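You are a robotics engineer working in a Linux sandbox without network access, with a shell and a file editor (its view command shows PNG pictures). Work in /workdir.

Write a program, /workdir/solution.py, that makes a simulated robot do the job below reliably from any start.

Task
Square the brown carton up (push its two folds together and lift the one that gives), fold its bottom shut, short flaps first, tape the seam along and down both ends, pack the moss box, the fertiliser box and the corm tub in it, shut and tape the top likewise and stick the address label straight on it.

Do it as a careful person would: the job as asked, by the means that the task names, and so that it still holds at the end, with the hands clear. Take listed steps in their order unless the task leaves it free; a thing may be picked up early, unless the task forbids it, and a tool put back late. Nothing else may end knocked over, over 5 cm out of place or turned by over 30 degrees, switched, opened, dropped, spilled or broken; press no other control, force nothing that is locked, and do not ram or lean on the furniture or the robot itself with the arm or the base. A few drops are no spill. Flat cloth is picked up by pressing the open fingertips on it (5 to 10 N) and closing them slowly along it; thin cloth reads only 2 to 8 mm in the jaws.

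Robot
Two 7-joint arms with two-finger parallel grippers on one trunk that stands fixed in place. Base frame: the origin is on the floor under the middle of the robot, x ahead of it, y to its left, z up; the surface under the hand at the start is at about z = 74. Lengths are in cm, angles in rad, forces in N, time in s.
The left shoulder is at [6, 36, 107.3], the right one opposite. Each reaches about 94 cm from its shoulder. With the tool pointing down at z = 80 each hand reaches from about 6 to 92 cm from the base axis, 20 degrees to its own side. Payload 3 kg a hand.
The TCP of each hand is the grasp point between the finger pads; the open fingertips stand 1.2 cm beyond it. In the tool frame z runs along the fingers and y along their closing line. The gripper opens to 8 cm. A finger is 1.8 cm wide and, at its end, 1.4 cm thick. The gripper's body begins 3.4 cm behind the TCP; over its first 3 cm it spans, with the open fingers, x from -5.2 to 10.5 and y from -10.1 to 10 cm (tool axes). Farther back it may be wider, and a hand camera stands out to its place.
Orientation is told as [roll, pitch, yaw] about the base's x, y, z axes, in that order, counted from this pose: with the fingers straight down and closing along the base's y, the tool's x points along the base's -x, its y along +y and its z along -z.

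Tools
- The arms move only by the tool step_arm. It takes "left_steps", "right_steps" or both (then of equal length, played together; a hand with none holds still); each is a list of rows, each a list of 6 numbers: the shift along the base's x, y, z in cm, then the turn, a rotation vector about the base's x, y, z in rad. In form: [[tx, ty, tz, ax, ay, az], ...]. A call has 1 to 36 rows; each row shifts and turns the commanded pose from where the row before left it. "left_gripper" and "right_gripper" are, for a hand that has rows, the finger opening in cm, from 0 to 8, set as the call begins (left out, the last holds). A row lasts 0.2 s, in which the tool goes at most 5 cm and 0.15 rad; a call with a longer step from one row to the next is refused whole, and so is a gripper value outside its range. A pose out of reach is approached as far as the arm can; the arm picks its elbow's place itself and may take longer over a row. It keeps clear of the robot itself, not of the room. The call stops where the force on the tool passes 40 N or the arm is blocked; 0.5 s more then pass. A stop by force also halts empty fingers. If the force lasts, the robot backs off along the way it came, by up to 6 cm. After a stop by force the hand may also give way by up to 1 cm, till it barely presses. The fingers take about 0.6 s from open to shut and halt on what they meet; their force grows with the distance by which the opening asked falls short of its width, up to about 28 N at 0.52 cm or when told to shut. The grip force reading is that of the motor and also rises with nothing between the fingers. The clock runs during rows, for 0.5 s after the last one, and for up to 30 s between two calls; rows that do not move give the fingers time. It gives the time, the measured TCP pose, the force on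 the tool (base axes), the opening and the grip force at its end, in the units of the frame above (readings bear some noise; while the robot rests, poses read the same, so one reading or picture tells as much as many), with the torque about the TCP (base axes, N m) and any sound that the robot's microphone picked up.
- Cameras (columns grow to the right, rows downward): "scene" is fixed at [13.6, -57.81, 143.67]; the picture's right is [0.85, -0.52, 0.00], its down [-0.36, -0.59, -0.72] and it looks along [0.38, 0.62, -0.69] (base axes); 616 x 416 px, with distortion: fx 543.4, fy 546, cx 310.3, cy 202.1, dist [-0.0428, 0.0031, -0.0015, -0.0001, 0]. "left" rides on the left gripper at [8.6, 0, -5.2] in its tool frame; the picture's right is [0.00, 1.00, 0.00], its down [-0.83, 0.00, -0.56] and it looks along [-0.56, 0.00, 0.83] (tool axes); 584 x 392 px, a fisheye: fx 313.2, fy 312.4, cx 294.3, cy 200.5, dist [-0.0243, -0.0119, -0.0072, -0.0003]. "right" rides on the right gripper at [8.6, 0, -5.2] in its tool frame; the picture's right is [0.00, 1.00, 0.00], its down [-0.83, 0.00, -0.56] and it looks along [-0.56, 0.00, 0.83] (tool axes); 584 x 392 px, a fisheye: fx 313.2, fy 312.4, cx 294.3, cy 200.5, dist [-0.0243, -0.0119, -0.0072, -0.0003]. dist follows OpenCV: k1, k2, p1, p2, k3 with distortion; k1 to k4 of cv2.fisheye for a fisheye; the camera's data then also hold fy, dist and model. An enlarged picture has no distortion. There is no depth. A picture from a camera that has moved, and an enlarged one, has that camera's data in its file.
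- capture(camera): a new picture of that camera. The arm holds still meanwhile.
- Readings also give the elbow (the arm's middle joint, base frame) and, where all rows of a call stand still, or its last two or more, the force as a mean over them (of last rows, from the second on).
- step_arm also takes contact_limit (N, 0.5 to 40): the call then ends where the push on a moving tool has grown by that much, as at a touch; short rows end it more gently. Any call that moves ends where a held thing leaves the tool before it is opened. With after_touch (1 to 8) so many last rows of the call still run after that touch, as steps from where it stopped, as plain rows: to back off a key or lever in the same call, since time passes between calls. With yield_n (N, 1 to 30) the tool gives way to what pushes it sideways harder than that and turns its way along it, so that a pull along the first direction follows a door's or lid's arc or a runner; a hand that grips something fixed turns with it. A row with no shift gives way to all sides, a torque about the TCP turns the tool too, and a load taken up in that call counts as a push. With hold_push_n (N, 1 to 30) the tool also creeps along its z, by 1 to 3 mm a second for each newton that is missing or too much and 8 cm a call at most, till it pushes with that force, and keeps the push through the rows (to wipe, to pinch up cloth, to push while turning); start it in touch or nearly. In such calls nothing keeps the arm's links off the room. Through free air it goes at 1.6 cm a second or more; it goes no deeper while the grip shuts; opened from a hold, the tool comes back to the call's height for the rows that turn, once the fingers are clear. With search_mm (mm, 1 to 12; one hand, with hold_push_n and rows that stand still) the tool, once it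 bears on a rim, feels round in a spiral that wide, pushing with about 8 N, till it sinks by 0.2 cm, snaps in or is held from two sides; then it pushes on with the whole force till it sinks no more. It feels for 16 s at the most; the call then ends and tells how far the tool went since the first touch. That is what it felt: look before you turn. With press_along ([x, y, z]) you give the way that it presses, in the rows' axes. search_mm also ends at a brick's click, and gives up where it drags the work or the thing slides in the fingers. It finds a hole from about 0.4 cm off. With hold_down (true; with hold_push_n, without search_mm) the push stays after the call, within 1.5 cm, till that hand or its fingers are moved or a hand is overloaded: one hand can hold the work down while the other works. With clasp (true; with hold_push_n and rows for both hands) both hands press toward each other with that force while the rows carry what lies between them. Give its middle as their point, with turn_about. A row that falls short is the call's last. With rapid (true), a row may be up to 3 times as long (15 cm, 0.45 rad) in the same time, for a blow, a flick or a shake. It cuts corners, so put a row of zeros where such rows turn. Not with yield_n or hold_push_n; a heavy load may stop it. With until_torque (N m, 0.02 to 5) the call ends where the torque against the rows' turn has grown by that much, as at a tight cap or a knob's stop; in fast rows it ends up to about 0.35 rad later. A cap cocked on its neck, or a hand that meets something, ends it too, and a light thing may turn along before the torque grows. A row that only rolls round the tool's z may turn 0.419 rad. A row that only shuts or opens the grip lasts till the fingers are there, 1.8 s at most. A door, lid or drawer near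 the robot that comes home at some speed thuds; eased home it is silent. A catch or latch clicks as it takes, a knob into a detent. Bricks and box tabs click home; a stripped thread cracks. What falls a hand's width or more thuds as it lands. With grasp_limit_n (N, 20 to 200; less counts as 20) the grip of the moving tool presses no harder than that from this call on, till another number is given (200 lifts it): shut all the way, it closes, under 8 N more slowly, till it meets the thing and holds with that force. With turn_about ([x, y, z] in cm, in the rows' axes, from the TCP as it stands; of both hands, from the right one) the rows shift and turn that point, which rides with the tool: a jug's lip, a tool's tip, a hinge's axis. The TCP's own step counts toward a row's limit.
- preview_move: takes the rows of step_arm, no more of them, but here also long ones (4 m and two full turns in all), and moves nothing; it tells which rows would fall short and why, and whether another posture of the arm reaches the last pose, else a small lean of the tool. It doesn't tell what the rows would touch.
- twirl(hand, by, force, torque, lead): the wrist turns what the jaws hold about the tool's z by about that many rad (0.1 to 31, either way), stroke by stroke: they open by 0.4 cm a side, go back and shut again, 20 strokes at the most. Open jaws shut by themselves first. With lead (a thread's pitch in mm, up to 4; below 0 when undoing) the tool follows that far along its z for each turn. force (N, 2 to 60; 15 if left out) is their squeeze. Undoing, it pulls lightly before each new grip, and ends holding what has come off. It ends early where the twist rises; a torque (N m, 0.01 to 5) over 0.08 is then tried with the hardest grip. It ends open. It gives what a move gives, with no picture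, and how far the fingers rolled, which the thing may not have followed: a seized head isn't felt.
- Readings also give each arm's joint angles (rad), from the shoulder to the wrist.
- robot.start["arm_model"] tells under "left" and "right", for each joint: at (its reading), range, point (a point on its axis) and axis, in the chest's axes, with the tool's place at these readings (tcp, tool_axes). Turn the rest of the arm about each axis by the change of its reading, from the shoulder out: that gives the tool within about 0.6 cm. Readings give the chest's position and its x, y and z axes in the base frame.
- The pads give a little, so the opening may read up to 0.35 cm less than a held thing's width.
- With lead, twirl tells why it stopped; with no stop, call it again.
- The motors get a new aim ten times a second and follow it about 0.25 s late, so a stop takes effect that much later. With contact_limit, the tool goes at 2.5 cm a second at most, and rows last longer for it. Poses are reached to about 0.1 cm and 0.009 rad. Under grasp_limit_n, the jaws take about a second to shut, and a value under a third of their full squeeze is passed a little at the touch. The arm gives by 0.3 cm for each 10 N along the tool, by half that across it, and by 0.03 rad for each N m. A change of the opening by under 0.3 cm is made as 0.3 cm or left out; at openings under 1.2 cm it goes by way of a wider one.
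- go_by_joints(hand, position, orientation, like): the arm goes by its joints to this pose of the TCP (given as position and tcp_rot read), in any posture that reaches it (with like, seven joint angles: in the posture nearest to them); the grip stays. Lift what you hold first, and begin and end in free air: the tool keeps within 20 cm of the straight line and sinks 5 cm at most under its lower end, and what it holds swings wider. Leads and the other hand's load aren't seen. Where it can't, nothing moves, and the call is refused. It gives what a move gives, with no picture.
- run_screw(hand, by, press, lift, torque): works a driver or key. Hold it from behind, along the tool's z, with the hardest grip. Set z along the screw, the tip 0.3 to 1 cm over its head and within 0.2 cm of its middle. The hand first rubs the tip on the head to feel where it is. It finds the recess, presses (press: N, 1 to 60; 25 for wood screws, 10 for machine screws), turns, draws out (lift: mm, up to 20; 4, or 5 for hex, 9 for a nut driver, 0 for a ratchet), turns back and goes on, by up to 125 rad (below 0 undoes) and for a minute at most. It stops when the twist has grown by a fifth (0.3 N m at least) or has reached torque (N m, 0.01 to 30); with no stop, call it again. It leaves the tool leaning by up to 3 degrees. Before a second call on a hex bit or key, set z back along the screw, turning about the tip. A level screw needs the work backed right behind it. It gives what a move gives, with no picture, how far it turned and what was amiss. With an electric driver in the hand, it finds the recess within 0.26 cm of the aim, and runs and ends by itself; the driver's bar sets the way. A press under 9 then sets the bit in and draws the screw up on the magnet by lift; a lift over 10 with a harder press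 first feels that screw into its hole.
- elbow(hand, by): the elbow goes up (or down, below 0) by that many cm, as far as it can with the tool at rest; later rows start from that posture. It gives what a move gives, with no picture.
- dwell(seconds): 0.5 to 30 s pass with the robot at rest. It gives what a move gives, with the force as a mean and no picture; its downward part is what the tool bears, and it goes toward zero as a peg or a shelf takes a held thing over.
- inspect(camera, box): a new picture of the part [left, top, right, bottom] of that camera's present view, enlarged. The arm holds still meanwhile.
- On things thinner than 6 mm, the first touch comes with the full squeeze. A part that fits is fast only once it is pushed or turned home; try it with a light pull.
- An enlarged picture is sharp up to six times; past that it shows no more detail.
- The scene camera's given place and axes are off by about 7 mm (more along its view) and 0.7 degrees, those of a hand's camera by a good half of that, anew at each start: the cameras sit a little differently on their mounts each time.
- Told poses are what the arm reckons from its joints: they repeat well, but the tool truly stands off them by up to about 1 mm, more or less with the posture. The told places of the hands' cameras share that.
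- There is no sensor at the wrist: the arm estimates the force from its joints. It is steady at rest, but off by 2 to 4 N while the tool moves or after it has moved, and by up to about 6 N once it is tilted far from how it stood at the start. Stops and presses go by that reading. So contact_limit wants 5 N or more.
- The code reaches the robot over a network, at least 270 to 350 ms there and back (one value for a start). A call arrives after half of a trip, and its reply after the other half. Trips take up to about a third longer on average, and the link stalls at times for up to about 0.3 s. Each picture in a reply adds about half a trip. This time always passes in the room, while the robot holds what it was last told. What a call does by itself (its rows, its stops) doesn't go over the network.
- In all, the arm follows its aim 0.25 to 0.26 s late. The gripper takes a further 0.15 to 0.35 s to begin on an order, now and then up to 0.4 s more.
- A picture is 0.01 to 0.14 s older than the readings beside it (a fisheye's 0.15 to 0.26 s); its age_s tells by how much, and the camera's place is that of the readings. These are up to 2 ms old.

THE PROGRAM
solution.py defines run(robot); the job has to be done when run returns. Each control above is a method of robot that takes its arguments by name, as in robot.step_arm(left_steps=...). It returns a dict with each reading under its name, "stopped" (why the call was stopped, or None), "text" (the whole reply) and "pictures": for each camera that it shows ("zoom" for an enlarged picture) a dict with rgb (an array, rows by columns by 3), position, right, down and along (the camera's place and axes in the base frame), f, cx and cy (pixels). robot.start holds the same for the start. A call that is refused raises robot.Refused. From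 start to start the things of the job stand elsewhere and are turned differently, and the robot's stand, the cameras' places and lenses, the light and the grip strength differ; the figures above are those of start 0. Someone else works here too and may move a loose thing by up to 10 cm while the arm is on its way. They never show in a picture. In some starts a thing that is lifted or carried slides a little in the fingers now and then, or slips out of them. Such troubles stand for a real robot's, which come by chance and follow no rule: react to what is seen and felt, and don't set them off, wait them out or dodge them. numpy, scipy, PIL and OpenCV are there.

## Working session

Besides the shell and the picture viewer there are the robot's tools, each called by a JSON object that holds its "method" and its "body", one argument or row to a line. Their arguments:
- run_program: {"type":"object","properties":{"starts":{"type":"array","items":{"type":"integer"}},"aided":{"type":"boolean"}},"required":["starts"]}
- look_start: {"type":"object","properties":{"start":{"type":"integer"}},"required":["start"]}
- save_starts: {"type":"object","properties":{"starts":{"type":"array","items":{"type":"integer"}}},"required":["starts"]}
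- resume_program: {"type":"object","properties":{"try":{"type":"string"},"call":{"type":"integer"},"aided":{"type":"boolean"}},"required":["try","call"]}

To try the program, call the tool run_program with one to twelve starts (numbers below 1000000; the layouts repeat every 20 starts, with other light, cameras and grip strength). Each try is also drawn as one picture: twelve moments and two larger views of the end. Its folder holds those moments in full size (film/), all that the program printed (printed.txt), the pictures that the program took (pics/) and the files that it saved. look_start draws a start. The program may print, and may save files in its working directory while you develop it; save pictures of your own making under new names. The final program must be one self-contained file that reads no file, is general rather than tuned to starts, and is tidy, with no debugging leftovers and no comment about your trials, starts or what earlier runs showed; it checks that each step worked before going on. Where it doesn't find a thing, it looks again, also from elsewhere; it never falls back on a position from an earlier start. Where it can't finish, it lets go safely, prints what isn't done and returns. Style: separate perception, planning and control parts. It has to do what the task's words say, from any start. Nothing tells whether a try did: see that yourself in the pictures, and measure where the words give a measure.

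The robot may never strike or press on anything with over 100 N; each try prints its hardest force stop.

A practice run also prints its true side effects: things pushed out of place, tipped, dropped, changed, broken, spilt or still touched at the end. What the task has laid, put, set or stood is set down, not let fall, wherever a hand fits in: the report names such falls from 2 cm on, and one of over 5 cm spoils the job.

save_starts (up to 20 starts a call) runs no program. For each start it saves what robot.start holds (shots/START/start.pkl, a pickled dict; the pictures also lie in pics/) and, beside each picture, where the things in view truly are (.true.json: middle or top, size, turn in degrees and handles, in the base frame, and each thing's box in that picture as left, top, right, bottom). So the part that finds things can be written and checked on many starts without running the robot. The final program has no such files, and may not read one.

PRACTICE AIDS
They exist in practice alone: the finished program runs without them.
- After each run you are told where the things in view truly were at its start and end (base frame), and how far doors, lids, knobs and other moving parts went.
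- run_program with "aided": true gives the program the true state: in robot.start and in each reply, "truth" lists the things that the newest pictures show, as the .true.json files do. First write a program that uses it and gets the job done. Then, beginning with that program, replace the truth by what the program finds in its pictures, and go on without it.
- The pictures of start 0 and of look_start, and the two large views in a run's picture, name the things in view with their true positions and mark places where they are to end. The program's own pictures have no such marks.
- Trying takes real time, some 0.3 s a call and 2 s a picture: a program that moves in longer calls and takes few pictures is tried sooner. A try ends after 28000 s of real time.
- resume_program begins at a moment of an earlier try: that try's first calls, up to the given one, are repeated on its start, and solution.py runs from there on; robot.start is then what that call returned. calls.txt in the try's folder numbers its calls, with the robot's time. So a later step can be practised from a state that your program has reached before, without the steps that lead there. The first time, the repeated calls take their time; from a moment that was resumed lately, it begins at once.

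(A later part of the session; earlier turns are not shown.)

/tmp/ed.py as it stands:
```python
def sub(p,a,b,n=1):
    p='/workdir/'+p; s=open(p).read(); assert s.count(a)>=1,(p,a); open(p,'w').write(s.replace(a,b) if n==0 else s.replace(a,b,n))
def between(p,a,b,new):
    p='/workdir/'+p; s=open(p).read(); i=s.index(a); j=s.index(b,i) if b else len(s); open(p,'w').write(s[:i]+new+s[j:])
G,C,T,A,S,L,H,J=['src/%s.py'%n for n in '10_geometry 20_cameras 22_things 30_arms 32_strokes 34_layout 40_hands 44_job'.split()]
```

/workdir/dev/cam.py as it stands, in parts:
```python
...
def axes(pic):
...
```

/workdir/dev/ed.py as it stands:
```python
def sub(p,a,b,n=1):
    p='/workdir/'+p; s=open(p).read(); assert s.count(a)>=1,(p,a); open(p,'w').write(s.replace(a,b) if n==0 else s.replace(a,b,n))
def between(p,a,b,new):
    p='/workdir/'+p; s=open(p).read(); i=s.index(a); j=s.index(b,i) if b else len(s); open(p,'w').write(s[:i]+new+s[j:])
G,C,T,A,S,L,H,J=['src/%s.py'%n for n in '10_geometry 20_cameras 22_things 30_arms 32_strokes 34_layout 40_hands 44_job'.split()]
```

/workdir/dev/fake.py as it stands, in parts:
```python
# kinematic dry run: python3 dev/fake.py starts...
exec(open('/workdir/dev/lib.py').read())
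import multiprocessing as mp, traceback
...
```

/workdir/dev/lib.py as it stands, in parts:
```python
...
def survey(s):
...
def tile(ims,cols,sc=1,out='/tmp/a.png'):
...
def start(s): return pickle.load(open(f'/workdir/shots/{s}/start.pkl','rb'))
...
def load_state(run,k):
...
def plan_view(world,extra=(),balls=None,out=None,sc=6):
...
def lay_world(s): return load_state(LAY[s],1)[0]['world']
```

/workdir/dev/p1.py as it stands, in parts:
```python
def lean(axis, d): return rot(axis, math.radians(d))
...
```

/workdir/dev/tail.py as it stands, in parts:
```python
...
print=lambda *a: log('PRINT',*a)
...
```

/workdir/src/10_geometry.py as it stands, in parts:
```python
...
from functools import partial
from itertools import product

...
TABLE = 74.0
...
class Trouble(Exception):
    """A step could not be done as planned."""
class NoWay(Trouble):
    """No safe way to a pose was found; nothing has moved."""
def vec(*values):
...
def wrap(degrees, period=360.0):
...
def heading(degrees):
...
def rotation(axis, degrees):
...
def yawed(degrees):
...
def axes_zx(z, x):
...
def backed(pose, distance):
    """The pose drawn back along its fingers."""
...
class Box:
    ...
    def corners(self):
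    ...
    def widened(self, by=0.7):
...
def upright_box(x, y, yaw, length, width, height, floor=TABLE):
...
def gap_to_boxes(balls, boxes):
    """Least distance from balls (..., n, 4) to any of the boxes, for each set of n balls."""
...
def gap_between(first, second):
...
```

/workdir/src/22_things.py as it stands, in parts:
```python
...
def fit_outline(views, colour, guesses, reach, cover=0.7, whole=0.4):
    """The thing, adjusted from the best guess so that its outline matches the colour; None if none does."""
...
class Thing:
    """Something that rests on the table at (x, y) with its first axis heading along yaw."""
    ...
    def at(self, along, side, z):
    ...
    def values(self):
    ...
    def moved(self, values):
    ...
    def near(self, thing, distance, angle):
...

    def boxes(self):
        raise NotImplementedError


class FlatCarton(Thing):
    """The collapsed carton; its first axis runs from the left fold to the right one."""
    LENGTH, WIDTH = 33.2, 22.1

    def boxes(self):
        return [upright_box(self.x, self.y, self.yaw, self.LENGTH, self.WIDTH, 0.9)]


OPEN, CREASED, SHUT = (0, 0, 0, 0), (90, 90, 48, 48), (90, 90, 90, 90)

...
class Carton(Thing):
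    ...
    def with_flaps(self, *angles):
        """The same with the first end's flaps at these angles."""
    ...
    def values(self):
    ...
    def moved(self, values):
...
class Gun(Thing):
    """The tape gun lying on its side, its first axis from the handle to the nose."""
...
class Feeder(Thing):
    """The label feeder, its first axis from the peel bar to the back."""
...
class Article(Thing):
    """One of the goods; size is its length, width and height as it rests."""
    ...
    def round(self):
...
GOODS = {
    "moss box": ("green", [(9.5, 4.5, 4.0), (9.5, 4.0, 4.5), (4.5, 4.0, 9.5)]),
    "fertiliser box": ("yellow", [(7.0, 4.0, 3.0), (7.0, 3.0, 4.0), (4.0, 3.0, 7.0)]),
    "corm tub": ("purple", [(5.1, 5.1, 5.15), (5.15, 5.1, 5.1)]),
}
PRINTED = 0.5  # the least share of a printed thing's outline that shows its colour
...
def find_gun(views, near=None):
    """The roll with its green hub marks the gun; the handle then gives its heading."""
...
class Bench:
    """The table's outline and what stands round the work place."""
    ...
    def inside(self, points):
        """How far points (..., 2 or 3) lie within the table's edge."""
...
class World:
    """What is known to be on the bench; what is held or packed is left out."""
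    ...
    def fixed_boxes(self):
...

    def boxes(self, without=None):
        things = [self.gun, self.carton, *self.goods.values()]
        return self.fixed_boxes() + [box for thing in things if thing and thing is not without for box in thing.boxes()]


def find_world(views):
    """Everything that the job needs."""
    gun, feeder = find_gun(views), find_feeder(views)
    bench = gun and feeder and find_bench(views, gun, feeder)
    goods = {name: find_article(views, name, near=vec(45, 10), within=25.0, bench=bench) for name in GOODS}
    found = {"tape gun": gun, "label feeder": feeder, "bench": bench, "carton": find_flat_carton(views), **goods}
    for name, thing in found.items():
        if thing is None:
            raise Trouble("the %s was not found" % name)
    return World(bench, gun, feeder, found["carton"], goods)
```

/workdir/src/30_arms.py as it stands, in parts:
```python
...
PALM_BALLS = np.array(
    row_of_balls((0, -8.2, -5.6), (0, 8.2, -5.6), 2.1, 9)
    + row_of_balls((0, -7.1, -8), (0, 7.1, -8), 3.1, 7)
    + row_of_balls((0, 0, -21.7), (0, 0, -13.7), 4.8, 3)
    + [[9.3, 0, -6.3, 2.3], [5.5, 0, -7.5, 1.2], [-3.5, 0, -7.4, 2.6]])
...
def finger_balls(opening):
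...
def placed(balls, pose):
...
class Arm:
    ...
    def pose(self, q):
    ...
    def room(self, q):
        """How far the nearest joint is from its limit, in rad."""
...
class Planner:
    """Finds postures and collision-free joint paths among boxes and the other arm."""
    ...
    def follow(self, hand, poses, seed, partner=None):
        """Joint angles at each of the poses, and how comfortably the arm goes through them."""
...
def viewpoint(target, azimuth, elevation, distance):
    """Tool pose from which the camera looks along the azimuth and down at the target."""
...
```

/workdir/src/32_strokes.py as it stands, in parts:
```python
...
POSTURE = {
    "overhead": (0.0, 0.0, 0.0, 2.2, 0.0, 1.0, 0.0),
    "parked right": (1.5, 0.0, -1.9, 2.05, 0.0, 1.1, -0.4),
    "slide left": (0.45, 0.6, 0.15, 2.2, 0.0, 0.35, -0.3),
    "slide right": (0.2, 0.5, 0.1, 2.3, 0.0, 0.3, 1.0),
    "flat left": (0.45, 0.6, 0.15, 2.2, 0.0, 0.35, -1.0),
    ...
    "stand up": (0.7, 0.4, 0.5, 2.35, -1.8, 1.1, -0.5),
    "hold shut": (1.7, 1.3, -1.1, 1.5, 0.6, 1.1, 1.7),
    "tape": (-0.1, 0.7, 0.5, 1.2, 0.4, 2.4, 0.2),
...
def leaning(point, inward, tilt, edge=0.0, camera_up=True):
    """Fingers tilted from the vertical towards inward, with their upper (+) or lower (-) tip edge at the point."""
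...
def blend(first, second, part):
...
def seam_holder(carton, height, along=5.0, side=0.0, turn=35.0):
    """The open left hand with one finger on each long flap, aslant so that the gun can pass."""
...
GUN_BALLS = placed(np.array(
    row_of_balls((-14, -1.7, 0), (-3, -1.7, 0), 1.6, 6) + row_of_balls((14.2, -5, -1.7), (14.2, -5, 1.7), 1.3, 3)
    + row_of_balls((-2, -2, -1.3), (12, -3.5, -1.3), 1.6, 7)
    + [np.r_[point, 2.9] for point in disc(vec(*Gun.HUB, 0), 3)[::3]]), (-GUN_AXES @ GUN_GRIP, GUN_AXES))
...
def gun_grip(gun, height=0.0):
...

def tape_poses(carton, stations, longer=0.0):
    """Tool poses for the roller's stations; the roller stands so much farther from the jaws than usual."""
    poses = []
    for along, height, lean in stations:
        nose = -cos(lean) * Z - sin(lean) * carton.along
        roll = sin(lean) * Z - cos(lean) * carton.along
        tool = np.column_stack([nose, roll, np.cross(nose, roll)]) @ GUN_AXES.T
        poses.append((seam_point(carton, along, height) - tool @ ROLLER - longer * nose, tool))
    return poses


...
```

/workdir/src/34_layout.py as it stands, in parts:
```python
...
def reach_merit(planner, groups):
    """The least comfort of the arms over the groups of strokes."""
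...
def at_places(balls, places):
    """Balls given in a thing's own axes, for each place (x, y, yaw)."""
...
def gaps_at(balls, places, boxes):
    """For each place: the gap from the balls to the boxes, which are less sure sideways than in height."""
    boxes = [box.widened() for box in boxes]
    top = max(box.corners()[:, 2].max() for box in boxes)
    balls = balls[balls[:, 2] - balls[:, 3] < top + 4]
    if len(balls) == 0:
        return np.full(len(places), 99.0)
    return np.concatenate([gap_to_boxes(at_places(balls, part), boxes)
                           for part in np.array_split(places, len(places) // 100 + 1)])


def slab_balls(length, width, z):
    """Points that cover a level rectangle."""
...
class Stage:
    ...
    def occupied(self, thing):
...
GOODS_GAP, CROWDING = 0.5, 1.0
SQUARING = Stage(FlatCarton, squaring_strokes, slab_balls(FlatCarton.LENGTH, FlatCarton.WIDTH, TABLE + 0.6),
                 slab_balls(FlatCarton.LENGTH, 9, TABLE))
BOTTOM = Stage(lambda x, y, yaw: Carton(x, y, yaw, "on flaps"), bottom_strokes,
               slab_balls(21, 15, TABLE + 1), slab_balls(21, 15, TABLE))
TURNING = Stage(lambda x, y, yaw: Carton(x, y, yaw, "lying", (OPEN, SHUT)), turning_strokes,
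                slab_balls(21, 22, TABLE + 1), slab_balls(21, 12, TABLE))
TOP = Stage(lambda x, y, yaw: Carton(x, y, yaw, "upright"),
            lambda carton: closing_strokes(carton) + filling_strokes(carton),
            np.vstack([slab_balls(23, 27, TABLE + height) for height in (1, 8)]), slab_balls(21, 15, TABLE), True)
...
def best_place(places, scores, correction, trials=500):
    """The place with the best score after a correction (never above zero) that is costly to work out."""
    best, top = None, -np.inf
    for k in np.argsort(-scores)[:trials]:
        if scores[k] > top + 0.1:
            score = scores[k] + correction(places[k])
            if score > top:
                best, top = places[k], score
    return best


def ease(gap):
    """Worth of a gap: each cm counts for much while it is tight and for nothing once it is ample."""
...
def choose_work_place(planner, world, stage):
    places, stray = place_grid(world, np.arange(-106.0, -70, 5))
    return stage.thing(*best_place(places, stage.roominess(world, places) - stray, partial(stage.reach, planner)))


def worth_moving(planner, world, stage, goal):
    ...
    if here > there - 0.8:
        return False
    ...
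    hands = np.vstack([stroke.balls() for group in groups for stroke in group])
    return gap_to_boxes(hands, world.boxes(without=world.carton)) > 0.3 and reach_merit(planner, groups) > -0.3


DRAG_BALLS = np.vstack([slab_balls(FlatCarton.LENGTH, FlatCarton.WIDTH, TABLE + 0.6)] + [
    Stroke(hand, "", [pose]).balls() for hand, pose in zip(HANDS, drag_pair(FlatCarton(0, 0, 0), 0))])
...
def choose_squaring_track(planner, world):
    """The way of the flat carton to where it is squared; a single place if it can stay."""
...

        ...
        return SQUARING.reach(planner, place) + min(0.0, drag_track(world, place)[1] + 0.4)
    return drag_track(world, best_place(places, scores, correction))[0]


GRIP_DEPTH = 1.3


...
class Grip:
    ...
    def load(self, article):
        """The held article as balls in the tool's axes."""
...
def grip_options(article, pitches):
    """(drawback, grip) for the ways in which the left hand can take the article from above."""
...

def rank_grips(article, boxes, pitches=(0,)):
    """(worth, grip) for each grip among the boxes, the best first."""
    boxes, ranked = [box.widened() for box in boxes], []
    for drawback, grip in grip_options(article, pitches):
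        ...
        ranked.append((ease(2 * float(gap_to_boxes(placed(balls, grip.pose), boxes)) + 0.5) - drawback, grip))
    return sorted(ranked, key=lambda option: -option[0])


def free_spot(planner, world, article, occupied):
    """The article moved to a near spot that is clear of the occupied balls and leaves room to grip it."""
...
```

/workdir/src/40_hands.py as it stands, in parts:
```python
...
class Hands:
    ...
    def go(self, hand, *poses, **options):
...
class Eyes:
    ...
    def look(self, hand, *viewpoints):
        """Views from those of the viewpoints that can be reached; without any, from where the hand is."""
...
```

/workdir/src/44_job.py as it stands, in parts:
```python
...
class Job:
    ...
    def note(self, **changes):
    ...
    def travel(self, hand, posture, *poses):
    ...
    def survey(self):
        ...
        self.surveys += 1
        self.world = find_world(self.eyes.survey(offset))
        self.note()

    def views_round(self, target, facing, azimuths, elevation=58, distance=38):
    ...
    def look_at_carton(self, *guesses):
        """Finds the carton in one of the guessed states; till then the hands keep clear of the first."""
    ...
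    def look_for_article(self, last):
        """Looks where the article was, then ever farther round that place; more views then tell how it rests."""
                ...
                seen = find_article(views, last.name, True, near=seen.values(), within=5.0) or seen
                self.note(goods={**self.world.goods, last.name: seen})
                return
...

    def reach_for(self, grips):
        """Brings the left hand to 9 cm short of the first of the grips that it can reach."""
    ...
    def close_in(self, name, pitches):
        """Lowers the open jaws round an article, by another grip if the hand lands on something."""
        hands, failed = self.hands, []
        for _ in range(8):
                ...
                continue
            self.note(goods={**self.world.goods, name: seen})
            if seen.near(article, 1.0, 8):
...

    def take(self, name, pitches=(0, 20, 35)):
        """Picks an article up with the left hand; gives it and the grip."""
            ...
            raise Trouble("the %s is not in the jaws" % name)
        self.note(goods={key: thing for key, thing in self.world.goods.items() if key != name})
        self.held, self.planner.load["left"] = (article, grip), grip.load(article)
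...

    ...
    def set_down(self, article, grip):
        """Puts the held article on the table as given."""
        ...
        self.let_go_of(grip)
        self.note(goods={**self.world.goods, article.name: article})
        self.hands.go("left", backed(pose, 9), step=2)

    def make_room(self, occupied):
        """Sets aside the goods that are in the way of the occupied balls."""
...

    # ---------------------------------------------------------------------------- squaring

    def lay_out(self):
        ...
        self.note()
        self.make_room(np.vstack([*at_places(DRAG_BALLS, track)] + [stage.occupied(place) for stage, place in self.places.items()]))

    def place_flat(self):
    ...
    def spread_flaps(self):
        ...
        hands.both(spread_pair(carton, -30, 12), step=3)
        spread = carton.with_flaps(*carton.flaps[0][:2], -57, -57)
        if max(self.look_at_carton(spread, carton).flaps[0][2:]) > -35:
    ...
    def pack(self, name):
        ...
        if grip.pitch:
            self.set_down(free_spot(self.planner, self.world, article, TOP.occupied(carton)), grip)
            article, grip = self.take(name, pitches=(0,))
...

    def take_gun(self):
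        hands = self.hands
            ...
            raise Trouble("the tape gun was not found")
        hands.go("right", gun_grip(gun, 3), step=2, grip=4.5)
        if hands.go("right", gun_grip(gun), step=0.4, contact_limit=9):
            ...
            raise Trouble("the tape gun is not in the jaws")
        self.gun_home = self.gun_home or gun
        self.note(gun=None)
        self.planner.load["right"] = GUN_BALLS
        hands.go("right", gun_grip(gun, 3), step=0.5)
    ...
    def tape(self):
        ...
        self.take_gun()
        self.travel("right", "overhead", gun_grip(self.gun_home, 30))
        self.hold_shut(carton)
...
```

```bash
cd /workdir && cat >> dev/lib.py <<'E'
def synth(s):
    if s<20: return lay_world(s)
    r=np.random.default_rng(s); U=r.uniform
    x0,y1=r.choice([24,29,34,39,44],p=[.22,.26,.2,.27,.05]),r.choice([11.5,16.5,21.5,26.5,31.5])
    def apart(a,b,g=1):
        pts=lambda t:np.vstack([at_places(slab_balls(*2*x.half[:2],TABLE+.3),np.array([[*x.centre[:2],math.degrees(math.atan2(x.axes[1,0],x.axes[0,0]))]]))[0] for x in t.boxes()])
        return gap_to_boxes(pts(a),b.boxes())>g and gap_to_boxes(pts(b),a.boxes())>g
    while True:
        gun=Gun(x0+U(17,25),y1+U(-70,-60),U(-21,21)); fe=Feeder(x0+U(28,36),y1+U(-14,-8),U(-11,11))
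        car=FlatCarton(x0+U(8,23),y1+U(-42,-36),U(-115,-85) if U()<.7 else U(-85,-43))
        goods={n:Article(x0+U(4,24),y1+U(-22,-3) if U()<.95 else y1+U(-28,-20),0. if n=='corm tub' else U(0,180),n,GOODS[n][1][0]) for n in GOODS}
        if goods['moss box'].y<y1-19: continue
        T=[gun,fe,car,*goods.values()]
        foot=Thing(x0+U(37,46),y1-38,U(-10,10)); lean=yawed(foot.yaw)@rotation(Y,36)
        leaf=Box(foot.at(0,0,TABLE)+lean@vec(15,0,16.5),lean,vec(15,90,16.5))
        bench=Bench(np.array([[99.5,y1],[x0,y1],[x0,-85],[99.5,-85]]),[leaf,upright_box(gun.x,gun.y-15-30,0,120,60,19)])
        if all(apart(a,b,2 if isinstance(b,Article) else 1) for i,a in enumerate(T) for b in T[i+1:]) and min(bench.inside(g.boxes()[0].corners()).min() for g in goods.values())>0 and gap_to_boxes(np.c_[car.boxes()[0].corners(),np.zeros(8)],[leaf])>0:
            return World(bench,gun,fe,car,goods)
E
cat > /tmp/t2.py <<'E'
exec(open('/workdir/dev/lib.py').read())
import multiprocessing as mp
def one(s):
    f='/tmp/pl%d.pkl'%s; w=synth(s); P=Planner(start(s%20)); t0=time.time()
    P.boxes=w.fixed_boxes(); places={st:choose_work_place(P,w,st) for st in (BOTTOM,TURNING,TOP)}
    track=choose_squaring_track(P,w); places[SQUARING]=FlatCarton(*track[-1])
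    pickle.dump((w,list(places.values()),track),open(f,'wb'))
    occ=np.vstack([*at_places(DRAG_BALLS, track)] + [stage.occupied(place) for stage, place in places.items()])
    o=''
    for name,a in list(w.goods.items()):
        if gap_to_boxes(occ,[a.boxes()[0].widened()])<GOODS_GAP:
            sp=free_spot(P,w,a,occ); o+=' '+name[:4]+('!!!' if sp is a else '(%.1f)'%rank_grips(a,w.boxes(without=a),(0,20,35))[0][0])
            w=replace(w,goods={**w.goods,name:sp})
    P.boxes=w.fixed_boxes()
    q=[(float(st.room(w,p.values()[None,:3])[0]),reach_merit(P,st.strokes(p))) for st,p in places.items()]
    bad=min(min(x) for x in q)<0.3 or '!' in o
    return '%d %s %s %.0fs'%(s,' '.join('%.1f/%.1f'%x for x in q),o,time.time()-t0) if bad else None
with mp.Pool(2) as p:
    for o in p.map(one,range(int(sys.argv[1]),int(sys.argv[2])),1):
        if o: print(o)
E
time OMP_NUM_THREADS=1 timeout 570 python3 /tmp/t2.py 0 60
```

```text
7 -0.1/-0.2 0.8/2.0 0.6/0.3 2.1/5.7  corm(-0.1) 14s
19 3.4/1.8 1.2/5.1 3.4/1.3 1.1/1.5  moss(-0.1) corm!!! 28s
29 1.6/1.6 0.7/2.6 1.3/0.2 1.5/1.7  moss!!! corm(-0.1) 16s
41 -0.1/-2.7 2.3/3.5 -0.1/-0.1 3.1/5.8  14s
43 3.4/1.8 2.0/4.1 3.0/1.6 1.2/2.1  corm!!! 14s
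53 2.2/1.8 0.6/2.5 1.2/0.1 1.2/1.8  moss(-0.1) fert(-0.2) 22s
58 2.4/1.8 1.0/4.1 2.4/1.3 1.3/2.2  moss(-0.3) fert(-0.4) corm!!! 30s
real	7m17.299s
user	14m12.521s
sys	0m0.682s
```

```bash
cd /workdir && cat > /tmp/t3.py <<'E'
exec(open('/workdir/dev/lib.py').read())
ims=[]
for s in (29,43,58,41):
    w,pl,track=pickle.load(open('/tmp/pl%d.pkl'%s,'rb'))
    occ=np.vstack([*at_places(DRAG_BALLS, track)] + [stage.occupied(place) for stage, place in zip((BOTTOM,TURNING,TOP,SQUARING),pl)])
    im=plan_view(w,[pl[3]],occ,sc=5)[:, 50:]; cv2.circle(im,(int(9*5-50),int(84*5)),73*5,(0,0,255)); cv2.putText(im,str(s),(5,20),0,.6,(0,0,0)); ims.append(im)
tile(ims,2)
P=Planner(start(0))
for pitch in (0,20,35):
  for d in range(70,92,1):
    e=heading(-35); pos=vec(6,36,78)+d*e; tool=rotation(heading(-35-90),-pitch)@axes_zx(-Z,-e)
    if tool[:,2]@e<0: tool=rotation(heading(-35-90),pitch)@axes_zx(-Z,-e)
    tr,m=P.follow('left',[backed((pos,tool),9),(pos,tool)],vec(*POSTURE['overhead']))
    if m<0: print(pitch,d,m, np.linalg.norm(pos-26*tool[:,2]-P.arms['left'].points[0])); break
E
python3 /tmp/t3.py
```

```text
0 81 -99.0 81.08363464269101
20 87 -99.0 78.27544840899276
35 89 -99.0 74.53426416456
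```

View /tmp/a.png

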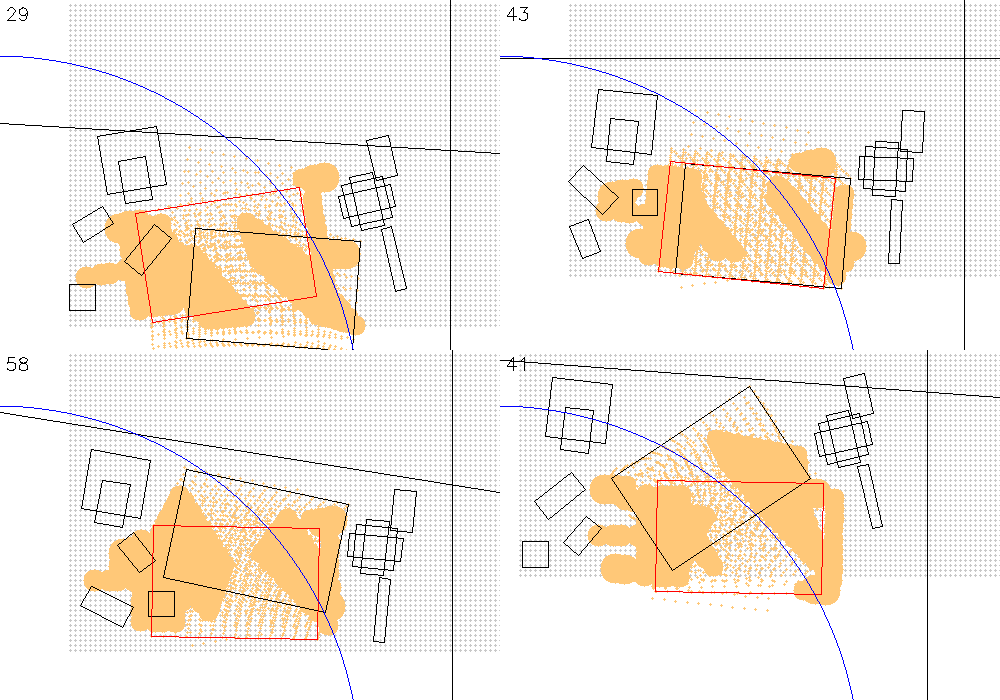

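```bash
cd /workdir && sed -n '/STEP 11/,$p' runs/089_start159/log.txt | head -14 | cut -c1-150; python3 - <<'E'
exec(open('/workdir/dev/lib.py').read())
job,P=load_state('089_start159',11); w=job['world']; a=w.goods['fertiliser box']
print(w.feeder, w.carton)
for v,g in rank_grips(a,w.boxes(without=a),(0,20,35))[:8]:
    balls=placed(np.vstack([PALM_BALLS, finger_balls(g.opening)]),g.pose)
    print('%.2f'%v,g.width,g.pitch,g.pose[1][:,0],g.pose[1][:,2],[round(float(gap_to_boxes(balls,[b.widened()])),1) for b in w.boxes(without=a)][2:9])
E
```

```text
STEP 11 pack the fertiliser box call 367 t=896
  #368 go_b travel:28 L(64.9 -2.9 108.3) F(1 -1 -1) o5.70 q(0.4 0.3 0.2 1.8 0.1 0.7 -0.3)
  #369 go_b travel:28 L(55.5 7.7 85.7) F(0 0 1) o5.70 q(0.3 0.4 0.2 2.2 0.2 0.5 0.2)
  #370 capt close_in:109 
  FIT Article fert (55.3 5.7 83.8) v1 ERR -0.01 -0.16 -0.2 | z75.5 tilt0
  #371 step close_in:118 L(55.3 6.7 80.8) F(-1 1 1) o7.99
  #372 step close_in:119 L(55.3 6.1 77.5) F(0 0 -1) o7.99 STOP stopped in row 8 (left hand): the force on the tool changed by as much
  #373 step close_in:121 L(55.4 7.8 85.7) F(0 -1 0) o7.99
  #374 go_b travel:28 L(62.8 8.6 96.5) F(-1 -2 -0) o7.99 q(-0.1 0.3 0.6 2.2 -0.0 0.4 -1.0)
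  #375 go_b travel:28 L(55.4 7.8 85.6) F(1 -0 1) o7.99 q(-0.4 0.6 0.8 2.2 -0.4 0.5 -2.5)
  #376 capt close_in:109 
  FIT Article fert None v1 ERR -0.01 -0.16 -0.2 | z75.5 tilt0
  #377 go_b look_for_article:85 L(56.0 12.0 86.8) F(2 -2 -1) o7.99 q(-0.3 0.4 0.7 2.2 -0.3 0.5 -2.0)
  #378 go_b look_for_article:85 L(45.1 9.3 103.2) F(-1 0 -0) o7.99 q(0.3 -0.1 0.3 2.3 0.1 1.1 0.2)
Feeder(x=np.float64(67.1875), y=np.float64(7.6875), yaw=np.float64(-10.5)) Carton(x=np.float64(51.40625), y=np.float64(-12.999243371481683), yaw=np.float64(-101.9375), stance='upright', flaps=((np.float64(3.75), np.float64(2.25), np.float64(-55.875), np.float64(-48.75)), (90, 90, 90, 90)), skew=np.float64(0.0))
-10.02 7.0 0 [-0.99  0.11  0.  ] [-0.02 -0.21 -0.98] [0.4, 0.0, 41.0, 34.7, 32.0, 32.9, 39.5]
-10.83 7.0 0 [ 0.99 -0.11 -0.  ] [-0.02 -0.21 -0.98] [-0.8, -0.8, 41.0, 34.7, 32.0, 32.9, 39.5]
-12.12 4.0 0 [0.11 0.99 0.  ] [ 0.21 -0.02 -0.98] [-1.0, -1.1, 43.7, 37.7, 34.9, 35.9, 42.6]
-14.63 7.0 20 [ 0.94 -0.03  0.33] [ 0.32 -0.23 -0.92] [1.9, 1.9, 41.0, 35.3, 32.5, 33.5, 40.3]
-14.85 4.0 0 [ 0.11  0.99 -0.  ] [ 0.1  -0.01 -0.99] [-1.5, -1.1, 43.6, 37.4, 34.8, 35.6, 42.3]
-16.64 7.0 0 [-0.99  0.11  0.  ] [-0.01 -0.1  -0.99] [0.5, 0.2, 40.1, 33.8, 31.1, 32.0, 38.7]
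-17.18 7.0 0 [ 0.99 -0.11 -0.  ] [-0.01 -0.1  -0.99] [-0.6, -0.6, 40.1, 33.8, 31.1, 32.0, 38.7]
-17.57 4.0 0 [0.11 0.99 0.  ] [ 0.  0. -1.] [-1.9, -1.2, 43.6, 37.1, 34.6, 35.4, 41.9]
```

```bash
cd /workdir && cat > /tmp/p.py <<'E'
exec(open('/workdir/dev/ed.py').read())
sub(L,'''    """The place with the best score after a correction (never above zero) that is costly to work out."""''',
'''    """(score, place) for the best place after a correction (never above zero) that is costly to work out."""''')
sub(L,'''                best, top = places[k], score
    return best
''','''                best, top = places[k], score
    return top, best
''')
sub(L,'partial(stage.reach, planner)))','partial(stage.reach, planner))[1])')
sub(L,'best_place(places, scores, correction))[0]','best_place(places, scores, correction)[1])[0]')
between(L,'def free_spot','','''def grip_worth(article, boxes, pitches=(0,)):
    return rank_grips(article, boxes, pitches)[0][0]


def spots_for(planner, world, article):
    """The places within the left hand's reach where the article can stand on the table."""
    xs, ys = np.arange(24.0, 80), np.arange(world.feeder.y - 36, world.feeder.y + 14)
    places = np.stack(np.meshgrid(xs, ys, [0] if article.round else np.arange(0, 180, 30)), -1).reshape(-1, 3)
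    places = places[np.linalg.norm(places[:, :2] - planner.arms["left"].points[0][:2], axis=1) < 77]
    foot = slab_balls(*article.size[:2], TABLE + 1)
    on_table = world.bench.inside(at_places(foot, places)).min(axis=1) > 1.0
    return places[on_table & (gaps_at(foot, places, world.boxes(without=article)) > 0.5)]


def best_spot(planner, world, article, occupied, ready):
    """(worth, the article where it best waits), which may be where it is.

    It is to be clear of the occupied balls, and easy to grip beside the carton that is ready for packing.
    """
    now, later = world.boxes(without=article), replace(world, carton=ready).boxes(without=article)
    low = occupied[occupied[:, 2] - occupied[:, 3] < article.top + 2]

    def room(spot):
        return ease(2 * float(gap_to_boxes(low, [spot.boxes()[0].widened()])))

    staying = room(article) + grip_worth(article, later)
    moving = grip_worth(article, now, PITCHES) - 1.5
    if staying > moving:
        return staying, article
    places = spots_for(planner, world, article)
    scores = [room(article.moved(place)) - np.linalg.norm(place[:2] - article.values()[:2]) / 40 for place in places]
    worth, place = best_place(places, moving + vec(*scores), lambda place: grip_worth(article.moved(place), now + later), 150)
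    return (worth, article.moved(place)) if worth > staying else (staying, article)


def clearing_moves(planner, world, occupied, ready):
    """The goods that have to be set aside, at their new spots, in the order that leaves them the most room."""
    plans = []
    for order in permutations(world.goods):
        state, moves, least = world, [], 0.0
        for name in order:
            worth, spot = best_spot(planner, state, state.goods[name], occupied, ready)
            if spot is not state.goods[name]:
                moves.append(spot)
            state, least = replace(state, goods={**state.goods, name: spot}), min(least, worth)
        plans.append((least, -len(moves), -len(plans), moves))
        if least > -3.5:
            break
    return max(plans)[-1]
''')
sub(L,'GRIP_DEPTH = 1.3\n','GRIP_DEPTH, PITCHES = 1.3, (0, 20, 35)\n')
sub(T,'OPEN, CREASED, SHUT = (0, 0, 0, 0), (90, 90, 48, 48), (90, 90, 90, 90)','OPEN, SPREAD, CREASED, SHUT = (0, 0, 0, 0), (0, 0, -57, -57), (90, 90, 48, 48), (90, 90, 90, 90)')
sub(J,'carton.with_flaps(*carton.flaps[0][:2], -57, -57)','carton.with_flaps(*carton.flaps[0][:2], *SPREAD[2:])')
sub(J,'pitches=(0, 20, 35)','pitches=PITCHES')
between(J,'    def make_room','    # ---------------------------------------------------------------------------- squaring','')
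sub(J,'''        self.make_room(np.vstack([*at_places(DRAG_BALLS, track)] + [stage.occupied(place) for stage, place in self.places.items()]))
''','''        occupied = np.vstack([*at_places(DRAG_BALLS, track)] + [stage.occupied(place) for stage, place in self.places.items()])
        for spot in clearing_moves(self.planner, self.world, occupied, replace(self.places[TOP], flaps=(SPREAD, SHUT))):
            self.set_down(spot, self.take(spot.name)[1])
''')
sub(J,'free_spot(self.planner, self.world, article, TOP.occupied(carton))','best_spot(self.planner, self.world, article, TOP.occupied(carton), carton)[1]')
between(J,'        hands, failed = self.hands, []','            self.note(goods={**self.world.goods, name: seen})','''        hands, failed, hidden = self.hands, [], False
        for _ in range(8):
            article = self.world.goods[name]
            ranked = rank_grips(article, self.world.boxes(without=article), pitches)
            grip = self.reach_for([grip for _, grip in ranked if not any(map(grip.resembles, failed))])
            seen = fit_outline(self.eyes.look("left"), GOODS[name][0], [article], 9, PRINTED) or hidden and article
            if not seen:
                self.look_for_article(article)
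                hidden = self.world.goods[name].near(article, 1.0, 360)
                continue
''')
sub(J,'self.travel("right", "overhead", gun_grip(self.gun_home, 30))','self.travel("right", "overhead", gun_waiting(self.gun_home))')
sub(S,'def tape_poses(','''def gun_waiting(gun):
    """The held gun over the table, high and far enough out for the left arm to pass in front of the robot."""
    return gun_grip(replace(gun, x=62.0, yaw=0.0), 32)


def tape_poses(''')
E
python3 /tmp/p.py; grep -n "itertools" src/*; sed -i 's/from itertools import product/from itertools import permutations, product/' src/10_geometry.py
cat > /tmp/t2.py <<'E'
exec(open('/workdir/dev/lib.py').read())
import multiprocessing as mp
def one(s):
    w,pl,track=pickle.load(open('/tmp/pl%d.pkl'%s,'rb')); P=Planner(start(s%20)); t0=time.time()
    occ=np.vstack([*at_places(DRAG_BALLS, track)] + [stage.occupied(place) for stage, place in zip((BOTTOM,TURNING,TOP,SQUARING),pl)])
    ready=replace(pl[2],flaps=(SPREAD,SHUT)); o=''; w2=w
    for sp in clearing_moves(P,w,occ,ready):
        a=w2.goods[sp.name]; o+=' %s(%.1f)'%(sp.name[:4],grip_worth(a,w2.boxes(without=a),PITCHES)); w2=replace(w2,goods={**w2.goods,sp.name:sp})
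    g=[float(gap_to_boxes(occ,[a.boxes()[0].widened()])) for a in w2.goods.values()]
    l=[grip_worth(a,replace(w2,carton=ready).boxes(without=a)) for a in w2.goods.values()]
    # waiting pose
    P.boxes=w.fixed_boxes(); P.load['right']=GUN_BALLS; gaps=[]
    tr,m=P.follow('right',[gun_waiting(w.gun)],vec(*POSTURE['overhead']))
    for c in (pl[0],pl[2]):
        tl,_=P.follow('left',[seam_holder(c,9),seam_holder(c,0)],vec(*POSTURE['hold shut']))
        gaps+=[gap_between(P.balls('left',q),P.balls('right',tr[0])) for q in tl]
    bad=min(g)<0.4 or min(l)<-2 or min(gaps)<4 or m<1
    return len(o.split()),time.time()-t0,'%d%s gaps %s later %s wait %.1f %.1f %.0fs'%(s,o,np.round(g,1),np.round(l,1),min(gaps),m,time.time()-t0) if bad else None
with mp.Pool(2) as p: R=p.map(one,range(int(sys.argv[1]),int(sys.argv[2])),1)
for r in R:
    if r[2]: print(r[2])
print(np.bincount([r[0] for r in R]),max(r[1] for r in R))
E
time OMP_NUM_THREADS=1 timeout 570 python3 /tmp/t2.py 0 60
```

```text
src/10_geometry.py:11:from itertools import product
3 corm(-0.1) gaps [0.7 2.5 0.6] later [-0.  -3.1 -0.3] wait 5.0 7.5 0s
4 fert(-3.1) corm(-0.1) gaps [0.7 1.  1.4] later [ 0.  -0.3 -2.5] wait 4.9 7.5 5s
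5 corm(-0.1) gaps [1.1 0.5 1.8] later [-17.2  -0.5  -1.1] wait 8.1 6.9 0s
7 corm(-0.1) gaps [3.1 1.  2. ] later [ -0.1 -12.1  -0. ] wait 6.0 7.0 5s
9 fert(-1.5) corm(-0.1) gaps [0.7 3.4 0.3] later [-0.9 -8.7 -0.4] wait 4.9 8.2 9s
10 gaps [3.1 2.5 1.3] later [-0.1 -2.1 -0. ] wait 8.0 6.9 0s
14 corm(-0.1) moss(-0.0) gaps [13.2  0.8  3.8] later [-0.  -1.5 -0.3] wait 3.8 8.4 3s
17 gaps [4.2 2.  0.7] later [-0.8 -2.1 -0. ] wait 8.0 6.9 0s
23 gaps [1.  4.  1.9] later [-3.4 -6.9 -0. ] wait 6.4 7.1 3s
25 fert(-0.1) gaps [0.9 1.8 3.6] later [-6.2 -0.  -0. ] wait 8.3 6.9 4s
29 moss(-0.1) corm(-0.1) gaps [-0.8  2.3  1.5] later [-0.2 -0.1 -0.2] wait 6.3 7.0 5s
32 moss(-0.2) gaps [ 0.2  1.6 -0.4] later [-0.5 -1.4 -0. ] wait 9.7 6.9 6s
36 moss(-1.5) fert(-0.8) corm(-0.1) gaps [ 0.7  1.4 -0.6] later [-1.4 -0.2 -0.6] wait 7.8 7.0 11s
37 gaps [1.5 0.8 0.5] later [-14.9  -1.5  -0. ] wait 8.1 6.9 5s
38 moss(-0.5) gaps [1.6 4.9 0.3] later [-0.  -0.1 -0.6] wait 4.8 8.3 1s
43 corm(-0.1) gaps [0.7 3.  6.3] later [-2.9 -0.1 -0. ] wait 6.0 7.2 0s
44 moss(-0.1) corm(-0.1) gaps [2.2 2.5 1.3] later [-8.3 -0.8 -0.2] wait 8.3 6.9 1s
45 moss(-0.2) gaps [1.5 1.  2.6] later [-0.  -3.3 -0. ] wait 9.0 6.9 2s
49 gaps [0.8 2.5 4.2] later [-1.5 -2.1 -0.2] wait 7.6 6.9 0s
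57 fert(-0.0) corm(-0.1) gaps [3.9 1.9 2.9] later [-0.  -6.5 -0.1] wait 8.9 6.9 2s
58 moss(-0.3) corm(-0.1) fert(-0.4) gaps [1.6 0.1 1.9] later [-0.  -1.4 -0. ] wait 8.3 7.0 6s
[13 29 14  4] 13.021029472351074
real	1m19.167s
user	2m33.659s
sys	0m0.367s
```

```bash
cd /workdir && cat > /tmp/p.py <<'E'
exec(open('/workdir/dev/ed.py').read())
between(L,'def best_spot','','''def packing_worth(world, ready):
    """How easy the goods are to grip, each in its turn, beside the carton that is ready for packing."""
    worth, world = 0.0, replace(world, carton=ready)
    for article in [world.goods[name] for name in GOODS if name in world.goods]:
        world = world.lacking(article)
        worth += grip_worth(article, world.boxes())
    return worth


def clearance_worth(article, occupied):
    return ease(2 * float(gap_to_boxes(occupied, [article.boxes()[0].widened()])))


def best_spot(planner, world, article, occupied, ready):
    """The article where it best waits, clear of the occupied balls; that may be where it is."""
    low, boxes = occupied[occupied[:, 2] - occupied[:, 3] < article.top + 2], world.lacking(article).boxes()
    staying = clearance_worth(article, low) + packing_worth(world.having(article), ready)
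    moving = grip_worth(article, boxes, PITCHES) - 1.5
    if staying > moving + packing_worth(world.lacking(article), ready):
        return article
    places = spots_for(planner, world, article)
    scores = vec(*[clearance_worth(article.moved(place), low) for place in places])
    scores += moving - np.linalg.norm(places[:, :2] - article.values()[:2], axis=1) / 40

    def correction(place):
        return grip_worth(article.moved(place), boxes) + packing_worth(world.having(article.moved(place)), ready)
    worth, place = best_place(places, scores, correction, 150)
    return article.moved(place) if worth > staying else article


def clearing_moves(planner, world, occupied, ready):
    """The goods that have to be set aside, at their new spots, in the order that leaves them the most room."""
    plans = []
    for order in permutations(world.goods.values()):
        state, moves = world, []
        for article in order:
            spot = best_spot(planner, state, article, occupied, ready)
            if spot is not article:
                state, moves = state.having(spot), moves + [spot]
        worth = packing_worth(state, ready) + sum(clearance_worth(article, occupied) for article in state.goods.values())
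        plans.append((worth - len(moves), -len(plans), moves))
        if worth > -4:
            break
    return max(plans)[-1]
''')
sub(L,'world.boxes(without=article)','world.lacking(article).boxes()')
sub(L,'world.boxes(without=world.carton)','replace(world, carton=None).boxes()')
between(T,'    def boxes(self, without=None):','def find_world','''    def boxes(self):
        things = [self.gun, self.carton, *self.goods.values()]
        return self.fixed_boxes() + [box for thing in things if thing for box in thing.boxes()]

    def having(self, article):
        return replace(self, goods={**self.goods, article.name: article})

    def lacking(self, article):
        return replace(self, goods={name: other for name, other in self.goods.items() if name != article.name})


''')
sub(J,'self.world.boxes(without=article)','self.world.lacking(article).boxes()')
sub(J,'TOP.occupied(carton), carton)[1]','TOP.occupied(carton), carton)')
sub(J,'self.note(goods={**self.world.goods, last.name: seen})','self.note(goods=self.world.having(seen).goods)')
sub(J,'self.note(goods={**self.world.goods, name: seen})','self.note(goods=self.world.having(seen).goods)')
sub(J,'self.note(goods={key: thing for key, thing in self.world.goods.items() if key != name})','self.note(goods=self.world.lacking(article).goods)')
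sub(J,'self.note(goods={**self.world.goods, article.name: article})','self.note(goods=self.world.having(article).goods)')
s=open('/tmp/t2.py').read()
s=s.replace("w2.boxes(without=a)","w2.lacking(a).boxes()").replace("l=[grip_worth(a,replace(w2,carton=ready).boxes(without=a)) for a in w2.goods.values()]","l=[packing_worth(w2,ready)]").replace("min(l)<-2","min(l)<-3.5").replace("min(gaps)<4","min(gaps)<3")
open('/tmp/t2.py','w').write(s)
E
python3 /tmp/p.py; grep -n "without" src/*; time OMP_NUM_THREADS=1 timeout 570 python3 /tmp/t2.py 0 60
```

```text
src/32_strokes.py:115:    """Fingertips that roll on a flap's outer face without sliding; their lower edge bears at the radius."""
src/40_hands.py:170:        """Views from those of the viewpoints that can be reached; without any, from where the hand is."""
3 corm(-0.1) gaps [0.7 2.5 0.3] later [-0.4] wait 5.0 7.5 1s
7 corm(-0.1) gaps [3.1 1.  3.3] later [-5.2] wait 6.0 7.0 23s
9 fert(-1.5) corm(-0.1) gaps [0.7 3.4 0.3] later [-3.7] wait 4.9 8.2 26s
23 gaps [1.  4.  1.9] later [-3.8] wait 6.4 7.1 2s
29 moss(-0.1) corm(-0.1) gaps [-0.8  2.3  1.5] later [-0.4] wait 6.3 7.0 24s
32 moss(-0.2) gaps [ 0.2  1.6 -0.4] later [-1.9] wait 9.7 6.9 13s
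36 fert(-0.8) moss(-1.5) corm(-0.1) gaps [0.7 1.4 0.7] later [-9.8] wait 7.8 7.0 38s
37 gaps [1.5 0.8 0.5] later [-16.4] wait 8.1 6.9 55s
38 moss(-0.5) gaps [1.6 4.9 0.3] later [-0.7] wait 4.8 8.3 5s
49 gaps [0.8 2.5 4.2] later [-3.6] wait 7.6 6.9 0s
53 moss(-0.1) fert(-0.2) gaps [1.  0.4 1.9] later [-0.7] wait 8.0 6.9 10s
58 moss(-0.3) corm(-0.1) fert(-0.4) gaps [1.6 0.1 1.9] later [-1.5] wait 8.3 7.0 43s
[13 28 15  4] 55.221670389175415
real	3m43.150s
user	6m51.431s
sys	0m0.186s
```

```bash
cd /workdir && cat > /tmp/p.py <<'E'
exec(open('/workdir/dev/ed.py').read())
sub(L,"    moving = grip_worth(article, boxes, PITCHES) - 1.5\n","    moving = grip_worth(article, boxes, PITCHES) - 1.5 if article.name in world.goods else 0.0\n")
E
python3 /tmp/p.py; for d in runs/08[0-9]_start*; do grep -H -A40 "STOP.*held thing left" $d/log.txt | grep -E "held thing left|MOVED" | grep -v PRINT | sed 's/runs.//; s/.log.txt//; s/F(.*STOP.*//; s/q(.*//' | cut -c1-120; done | head -60
```

```text
085_start127:  #28 step take:136 L(54.2 10.4 81.1) 
085_start127-  MOVED corm tub (54.3 10.9 76.6) -> (59.8 17.9 76.6)
085_start127:  #414 step take:137 L(59.9 17.9 88.0) 
085_start127-  MOVED corm tub (59.8 18.0 76.6) -> (61.0 19.6 76.6)
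085_start131:  #201 go_b travel:28 R(55.7 -46.4 113.9) 
085_start131-  MOVED green tape gun (59.9 -46.8 76.9) -> (57.8 -56.5 76.9)
089_start142:  #280 go_b travel:28 R(46.9 -43.6 98.6) 
089_start148:  #29 step take:138 L(45.9 12.8 85.4) 
089_start148-  MOVED fertiliser box (46.7 14.0 75.5) -> (66.1 8.6 75.5)
089_start155:  #29 step take:138 L(40.3 1.4 79.1) 
089_start155-  MOVED fertiliser box (39.8 1.9 75.5) -> (28.8 10.9 75.5)
089_start155:  #200 go_b travel:28 R(42.6 -51.7 87.5) 
089_start155-  MOVED green tape gun (44.8 -49.1 76.9) -> (43.8 -49.7 76.9)
089_start155:  #373 step take:138 L(29.0 10.6 85.9) 
089_start158:  #427 go_b travel:28 R(44.3 -48.7 108.3) 
089_start158-  MOVED moss box (46.3 -24.6 76.7) -> (46.4 -24.1 76.7)
089_start158-  MOVED fertiliser box (45.7 -24.7 80.2) -> (45.8 -24.2 80.2)
089_start158-  MOVED corm tub (48.2 -17.2 77.3) -> (48.4 -16.7 77.3)
089_start158-  MOVED green tape gun (43.7 -53.4 76.9) -> (47.6 -48.8 76.9)
```

```bash
cd /workdir && cat > /tmp/p.py <<'E'
exec(open('/workdir/dev/ed.py').read())
sub(S,'def gun_waiting(','''def gun_drag(gun, height, yaw):
    """The fingertips so far above the gun's hub; yaw is the heading of the line between them."""
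    return leaning(gun.at(*Gun.HUB, 79.4 + height), heading(yaw + 90), 0)


def gun_waiting(''')
between(J,'    def take_gun(self):','''        hands.go("right", gun_grip(gun, 3), step=2, grip=4.5)''','''    def drag_gun(self, gun, goal):
        """Presses on the lying gun's hub and slides it to the goal."""
        hands, turn = self.hands, np.clip(wrap(goal.yaw - gun.yaw), -60, 60)
        goal = replace(goal, yaw=gun.yaw + turn)
        self.travel("right", "overhead", gun_drag(gun, 8, 0), gun_drag(gun, 0, 0), gun_drag(goal, 0, turn))
        hands.go("right", gun_drag(gun, 1, 0), step=2, grip=4)
        hands.go("right", gun_drag(gun, -0.5, 0), step=0.1, contact_limit=7)
        depth = hands.aim["right"][0][2] - gun_drag(gun, 0, 0)[0][2] - 0.1
        hands.go("right", *[gun_drag(blend(gun, goal, k / 6), depth, turn * k / 6) for k in range(7)], step=0.7, turn=0.05)
        hands.go("right", gun_drag(goal, 8, turn), step=2)
        self.note(gun=goal)

    def hover_over_gun(self):
        """Brings the right hand over the gun, which is first slid back if it has fallen where it cannot be gripped."""
        for turn, distance in ((30, 30), (-10, 38), (30, 30), (60, 44), (30, 30)):
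            views = self.eyes.look("right", viewpoint(self.world.gun.at(-3, 0, 77), self.world.gun.yaw + turn, 65, distance))
            gun = views and find_gun(views, self.world.gun)
            if not gun:
                continue
            self.note(gun=gun)
            try:
                self.travel("right", "overhead", gun_grip(gun, 9), gun_grip(gun))
                if hand_gap(gun_grip(gun), replace(self.world, gun=None).boxes()) < 0:
                    raise NoWay("there is no room to grip the tape gun")
            except NoWay:
                self.drag_gun(gun, self.gun_home)
                continue
            seen = fit_outline(self.eyes.look("right"), "green", [gun], 20, whole=0.2)
            if seen and seen.near(gun, 0.8, 4):
                return gun
        raise Trouble("the tape gun was not found")

    def take_gun(self):
        hands, gun = self.hands, self.hover_over_gun()
''')
sub(J,'        self.gun_home = self.gun_home or gun\n','')
sub(J,'''        self.world = find_world(self.eyes.survey(offset))
''','''        self.world = find_world(self.eyes.survey(offset))
        self.gun_home = self.world.gun
''')
sub(L,'def rank_grips(','''def hand_gap(pose, boxes, opening=4.5):
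    return float(gap_to_boxes(placed(np.vstack([PALM_BALLS, finger_balls(opening)]), pose), boxes))


def rank_grips(''')
between(L,'    boxes, ranked = [box.widened() for box in boxes], []','    return sorted(ranked','''    boxes = [box.widened() for box in boxes]
    ranked = [(ease(2 * hand_gap(grip.pose, boxes, grip.opening) + 0.5) - drawback, grip)
              for drawback, grip in grip_options(article, pitches)]
''')
E
python3 /tmp/p.py; python3 - <<'E'
exec(open('/workdir/dev/lib.py').read())
print([round(hand_gap(gun_grip(w.gun),replace(w,gun=None,carton=None).boxes()),1) for w in map(lay_world,range(20))])
E
grep -n "PRINT\|STEP 6" runs/085_start131/log.txt | cut -c1-120; grep -A3 "STEP 6" runs/085_start131/log.txt | sed -n 6,9p | cut -c1-120
```

```text
[3.3, 3.9, 4.8, 2.3, 2.6, 2.7, 2.5, 4.6, 4.7, 3.4, 2.4, 3.1, 3.1, 1.7, 1.7, 1.3, 2.7, 3.1, 4.4, 1.5]
205:STEP 6 tape the bottom call 182 t=408
227:PRINT Trouble while trying to tape the bottom: a move was stopped: stopped (right hand): the held thing left the too
255:STEP 6 tape the bottom call 226 t=496
280:PRINT Trouble while trying to tape the bottom: no way found for the right arm.
296:STEP 6 tape the bottom call 262 t=578
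300:PRINT Trouble while trying to tape the bottom: no way found for the right arm.
316:STEP 6 tape the bottom call 278 t=614
320:PRINT Trouble while trying to tape the bottom: no way found for the right arm.
326:PRINT Not done: tape the bottom; lay the carton down; stand it upright; spread the top's long flaps; pack the moss b
STEP 6 tape the bottom call 226 t=496
  #227 go_b travel:28 L(46.8 -3.8 96.4) F(6 4 1) o8.00 q(0.2 0.2 0.4 2.4 2.0 1.1 0.4)
  #228 go_b travel:28 R(49.3 -33.3 96.4) F(1 -1 -3) o0.00 q(0.2 0.3 -0.6 2.3 1.2 1.8 0.5)
  #229 step carton_in_place:279 L(47.0 -4.7 87.6) F(5 3 1) o4.99 R(49.1 -32.2 87.5) F(-0 0 -2) o4.96
```

```bash
cd /workdir && cat > /tmp/p.py <<'E'
exec(open('/workdir/dev/ed.py').read())
sub(J,'''        self.gun_home = self.world.gun
''','')
sub(J,'''        self.note(gun=None)
        self.planner.load["right"] = GUN_BALLS''','''        self.gun_home = self.gun_home or gun
        self.note(gun=None)
        self.planner.load["right"] = GUN_BALLS''')
sub(J,'''        for turn, distance in ((30, 30), (-10, 38), (30, 30), (60, 44), (30, 30)):''','''        home = self.gun_home or self.world.gun
        for turn, distance in ((30, 30), (-10, 38), (30, 30), (60, 44), (30, 30)):''')
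sub(J,'self.drag_gun(gun, self.gun_home)','self.drag_gun(gun, home)')
E
python3 /tmp/p.py; cat > /tmp/e1.py <<'E'
def exp(job):
    job.gun_home=job.world.gun; job.note(gun=replace(job.world.gun,x=55.7,y=-46.4))
    job.look_at_carton(job.world.carton)
    job.tape()
    raise _Stop
E
EXP=/tmp/e1.py ./build 99 085_start131 6
```

```text
smoke ok
call 182
```

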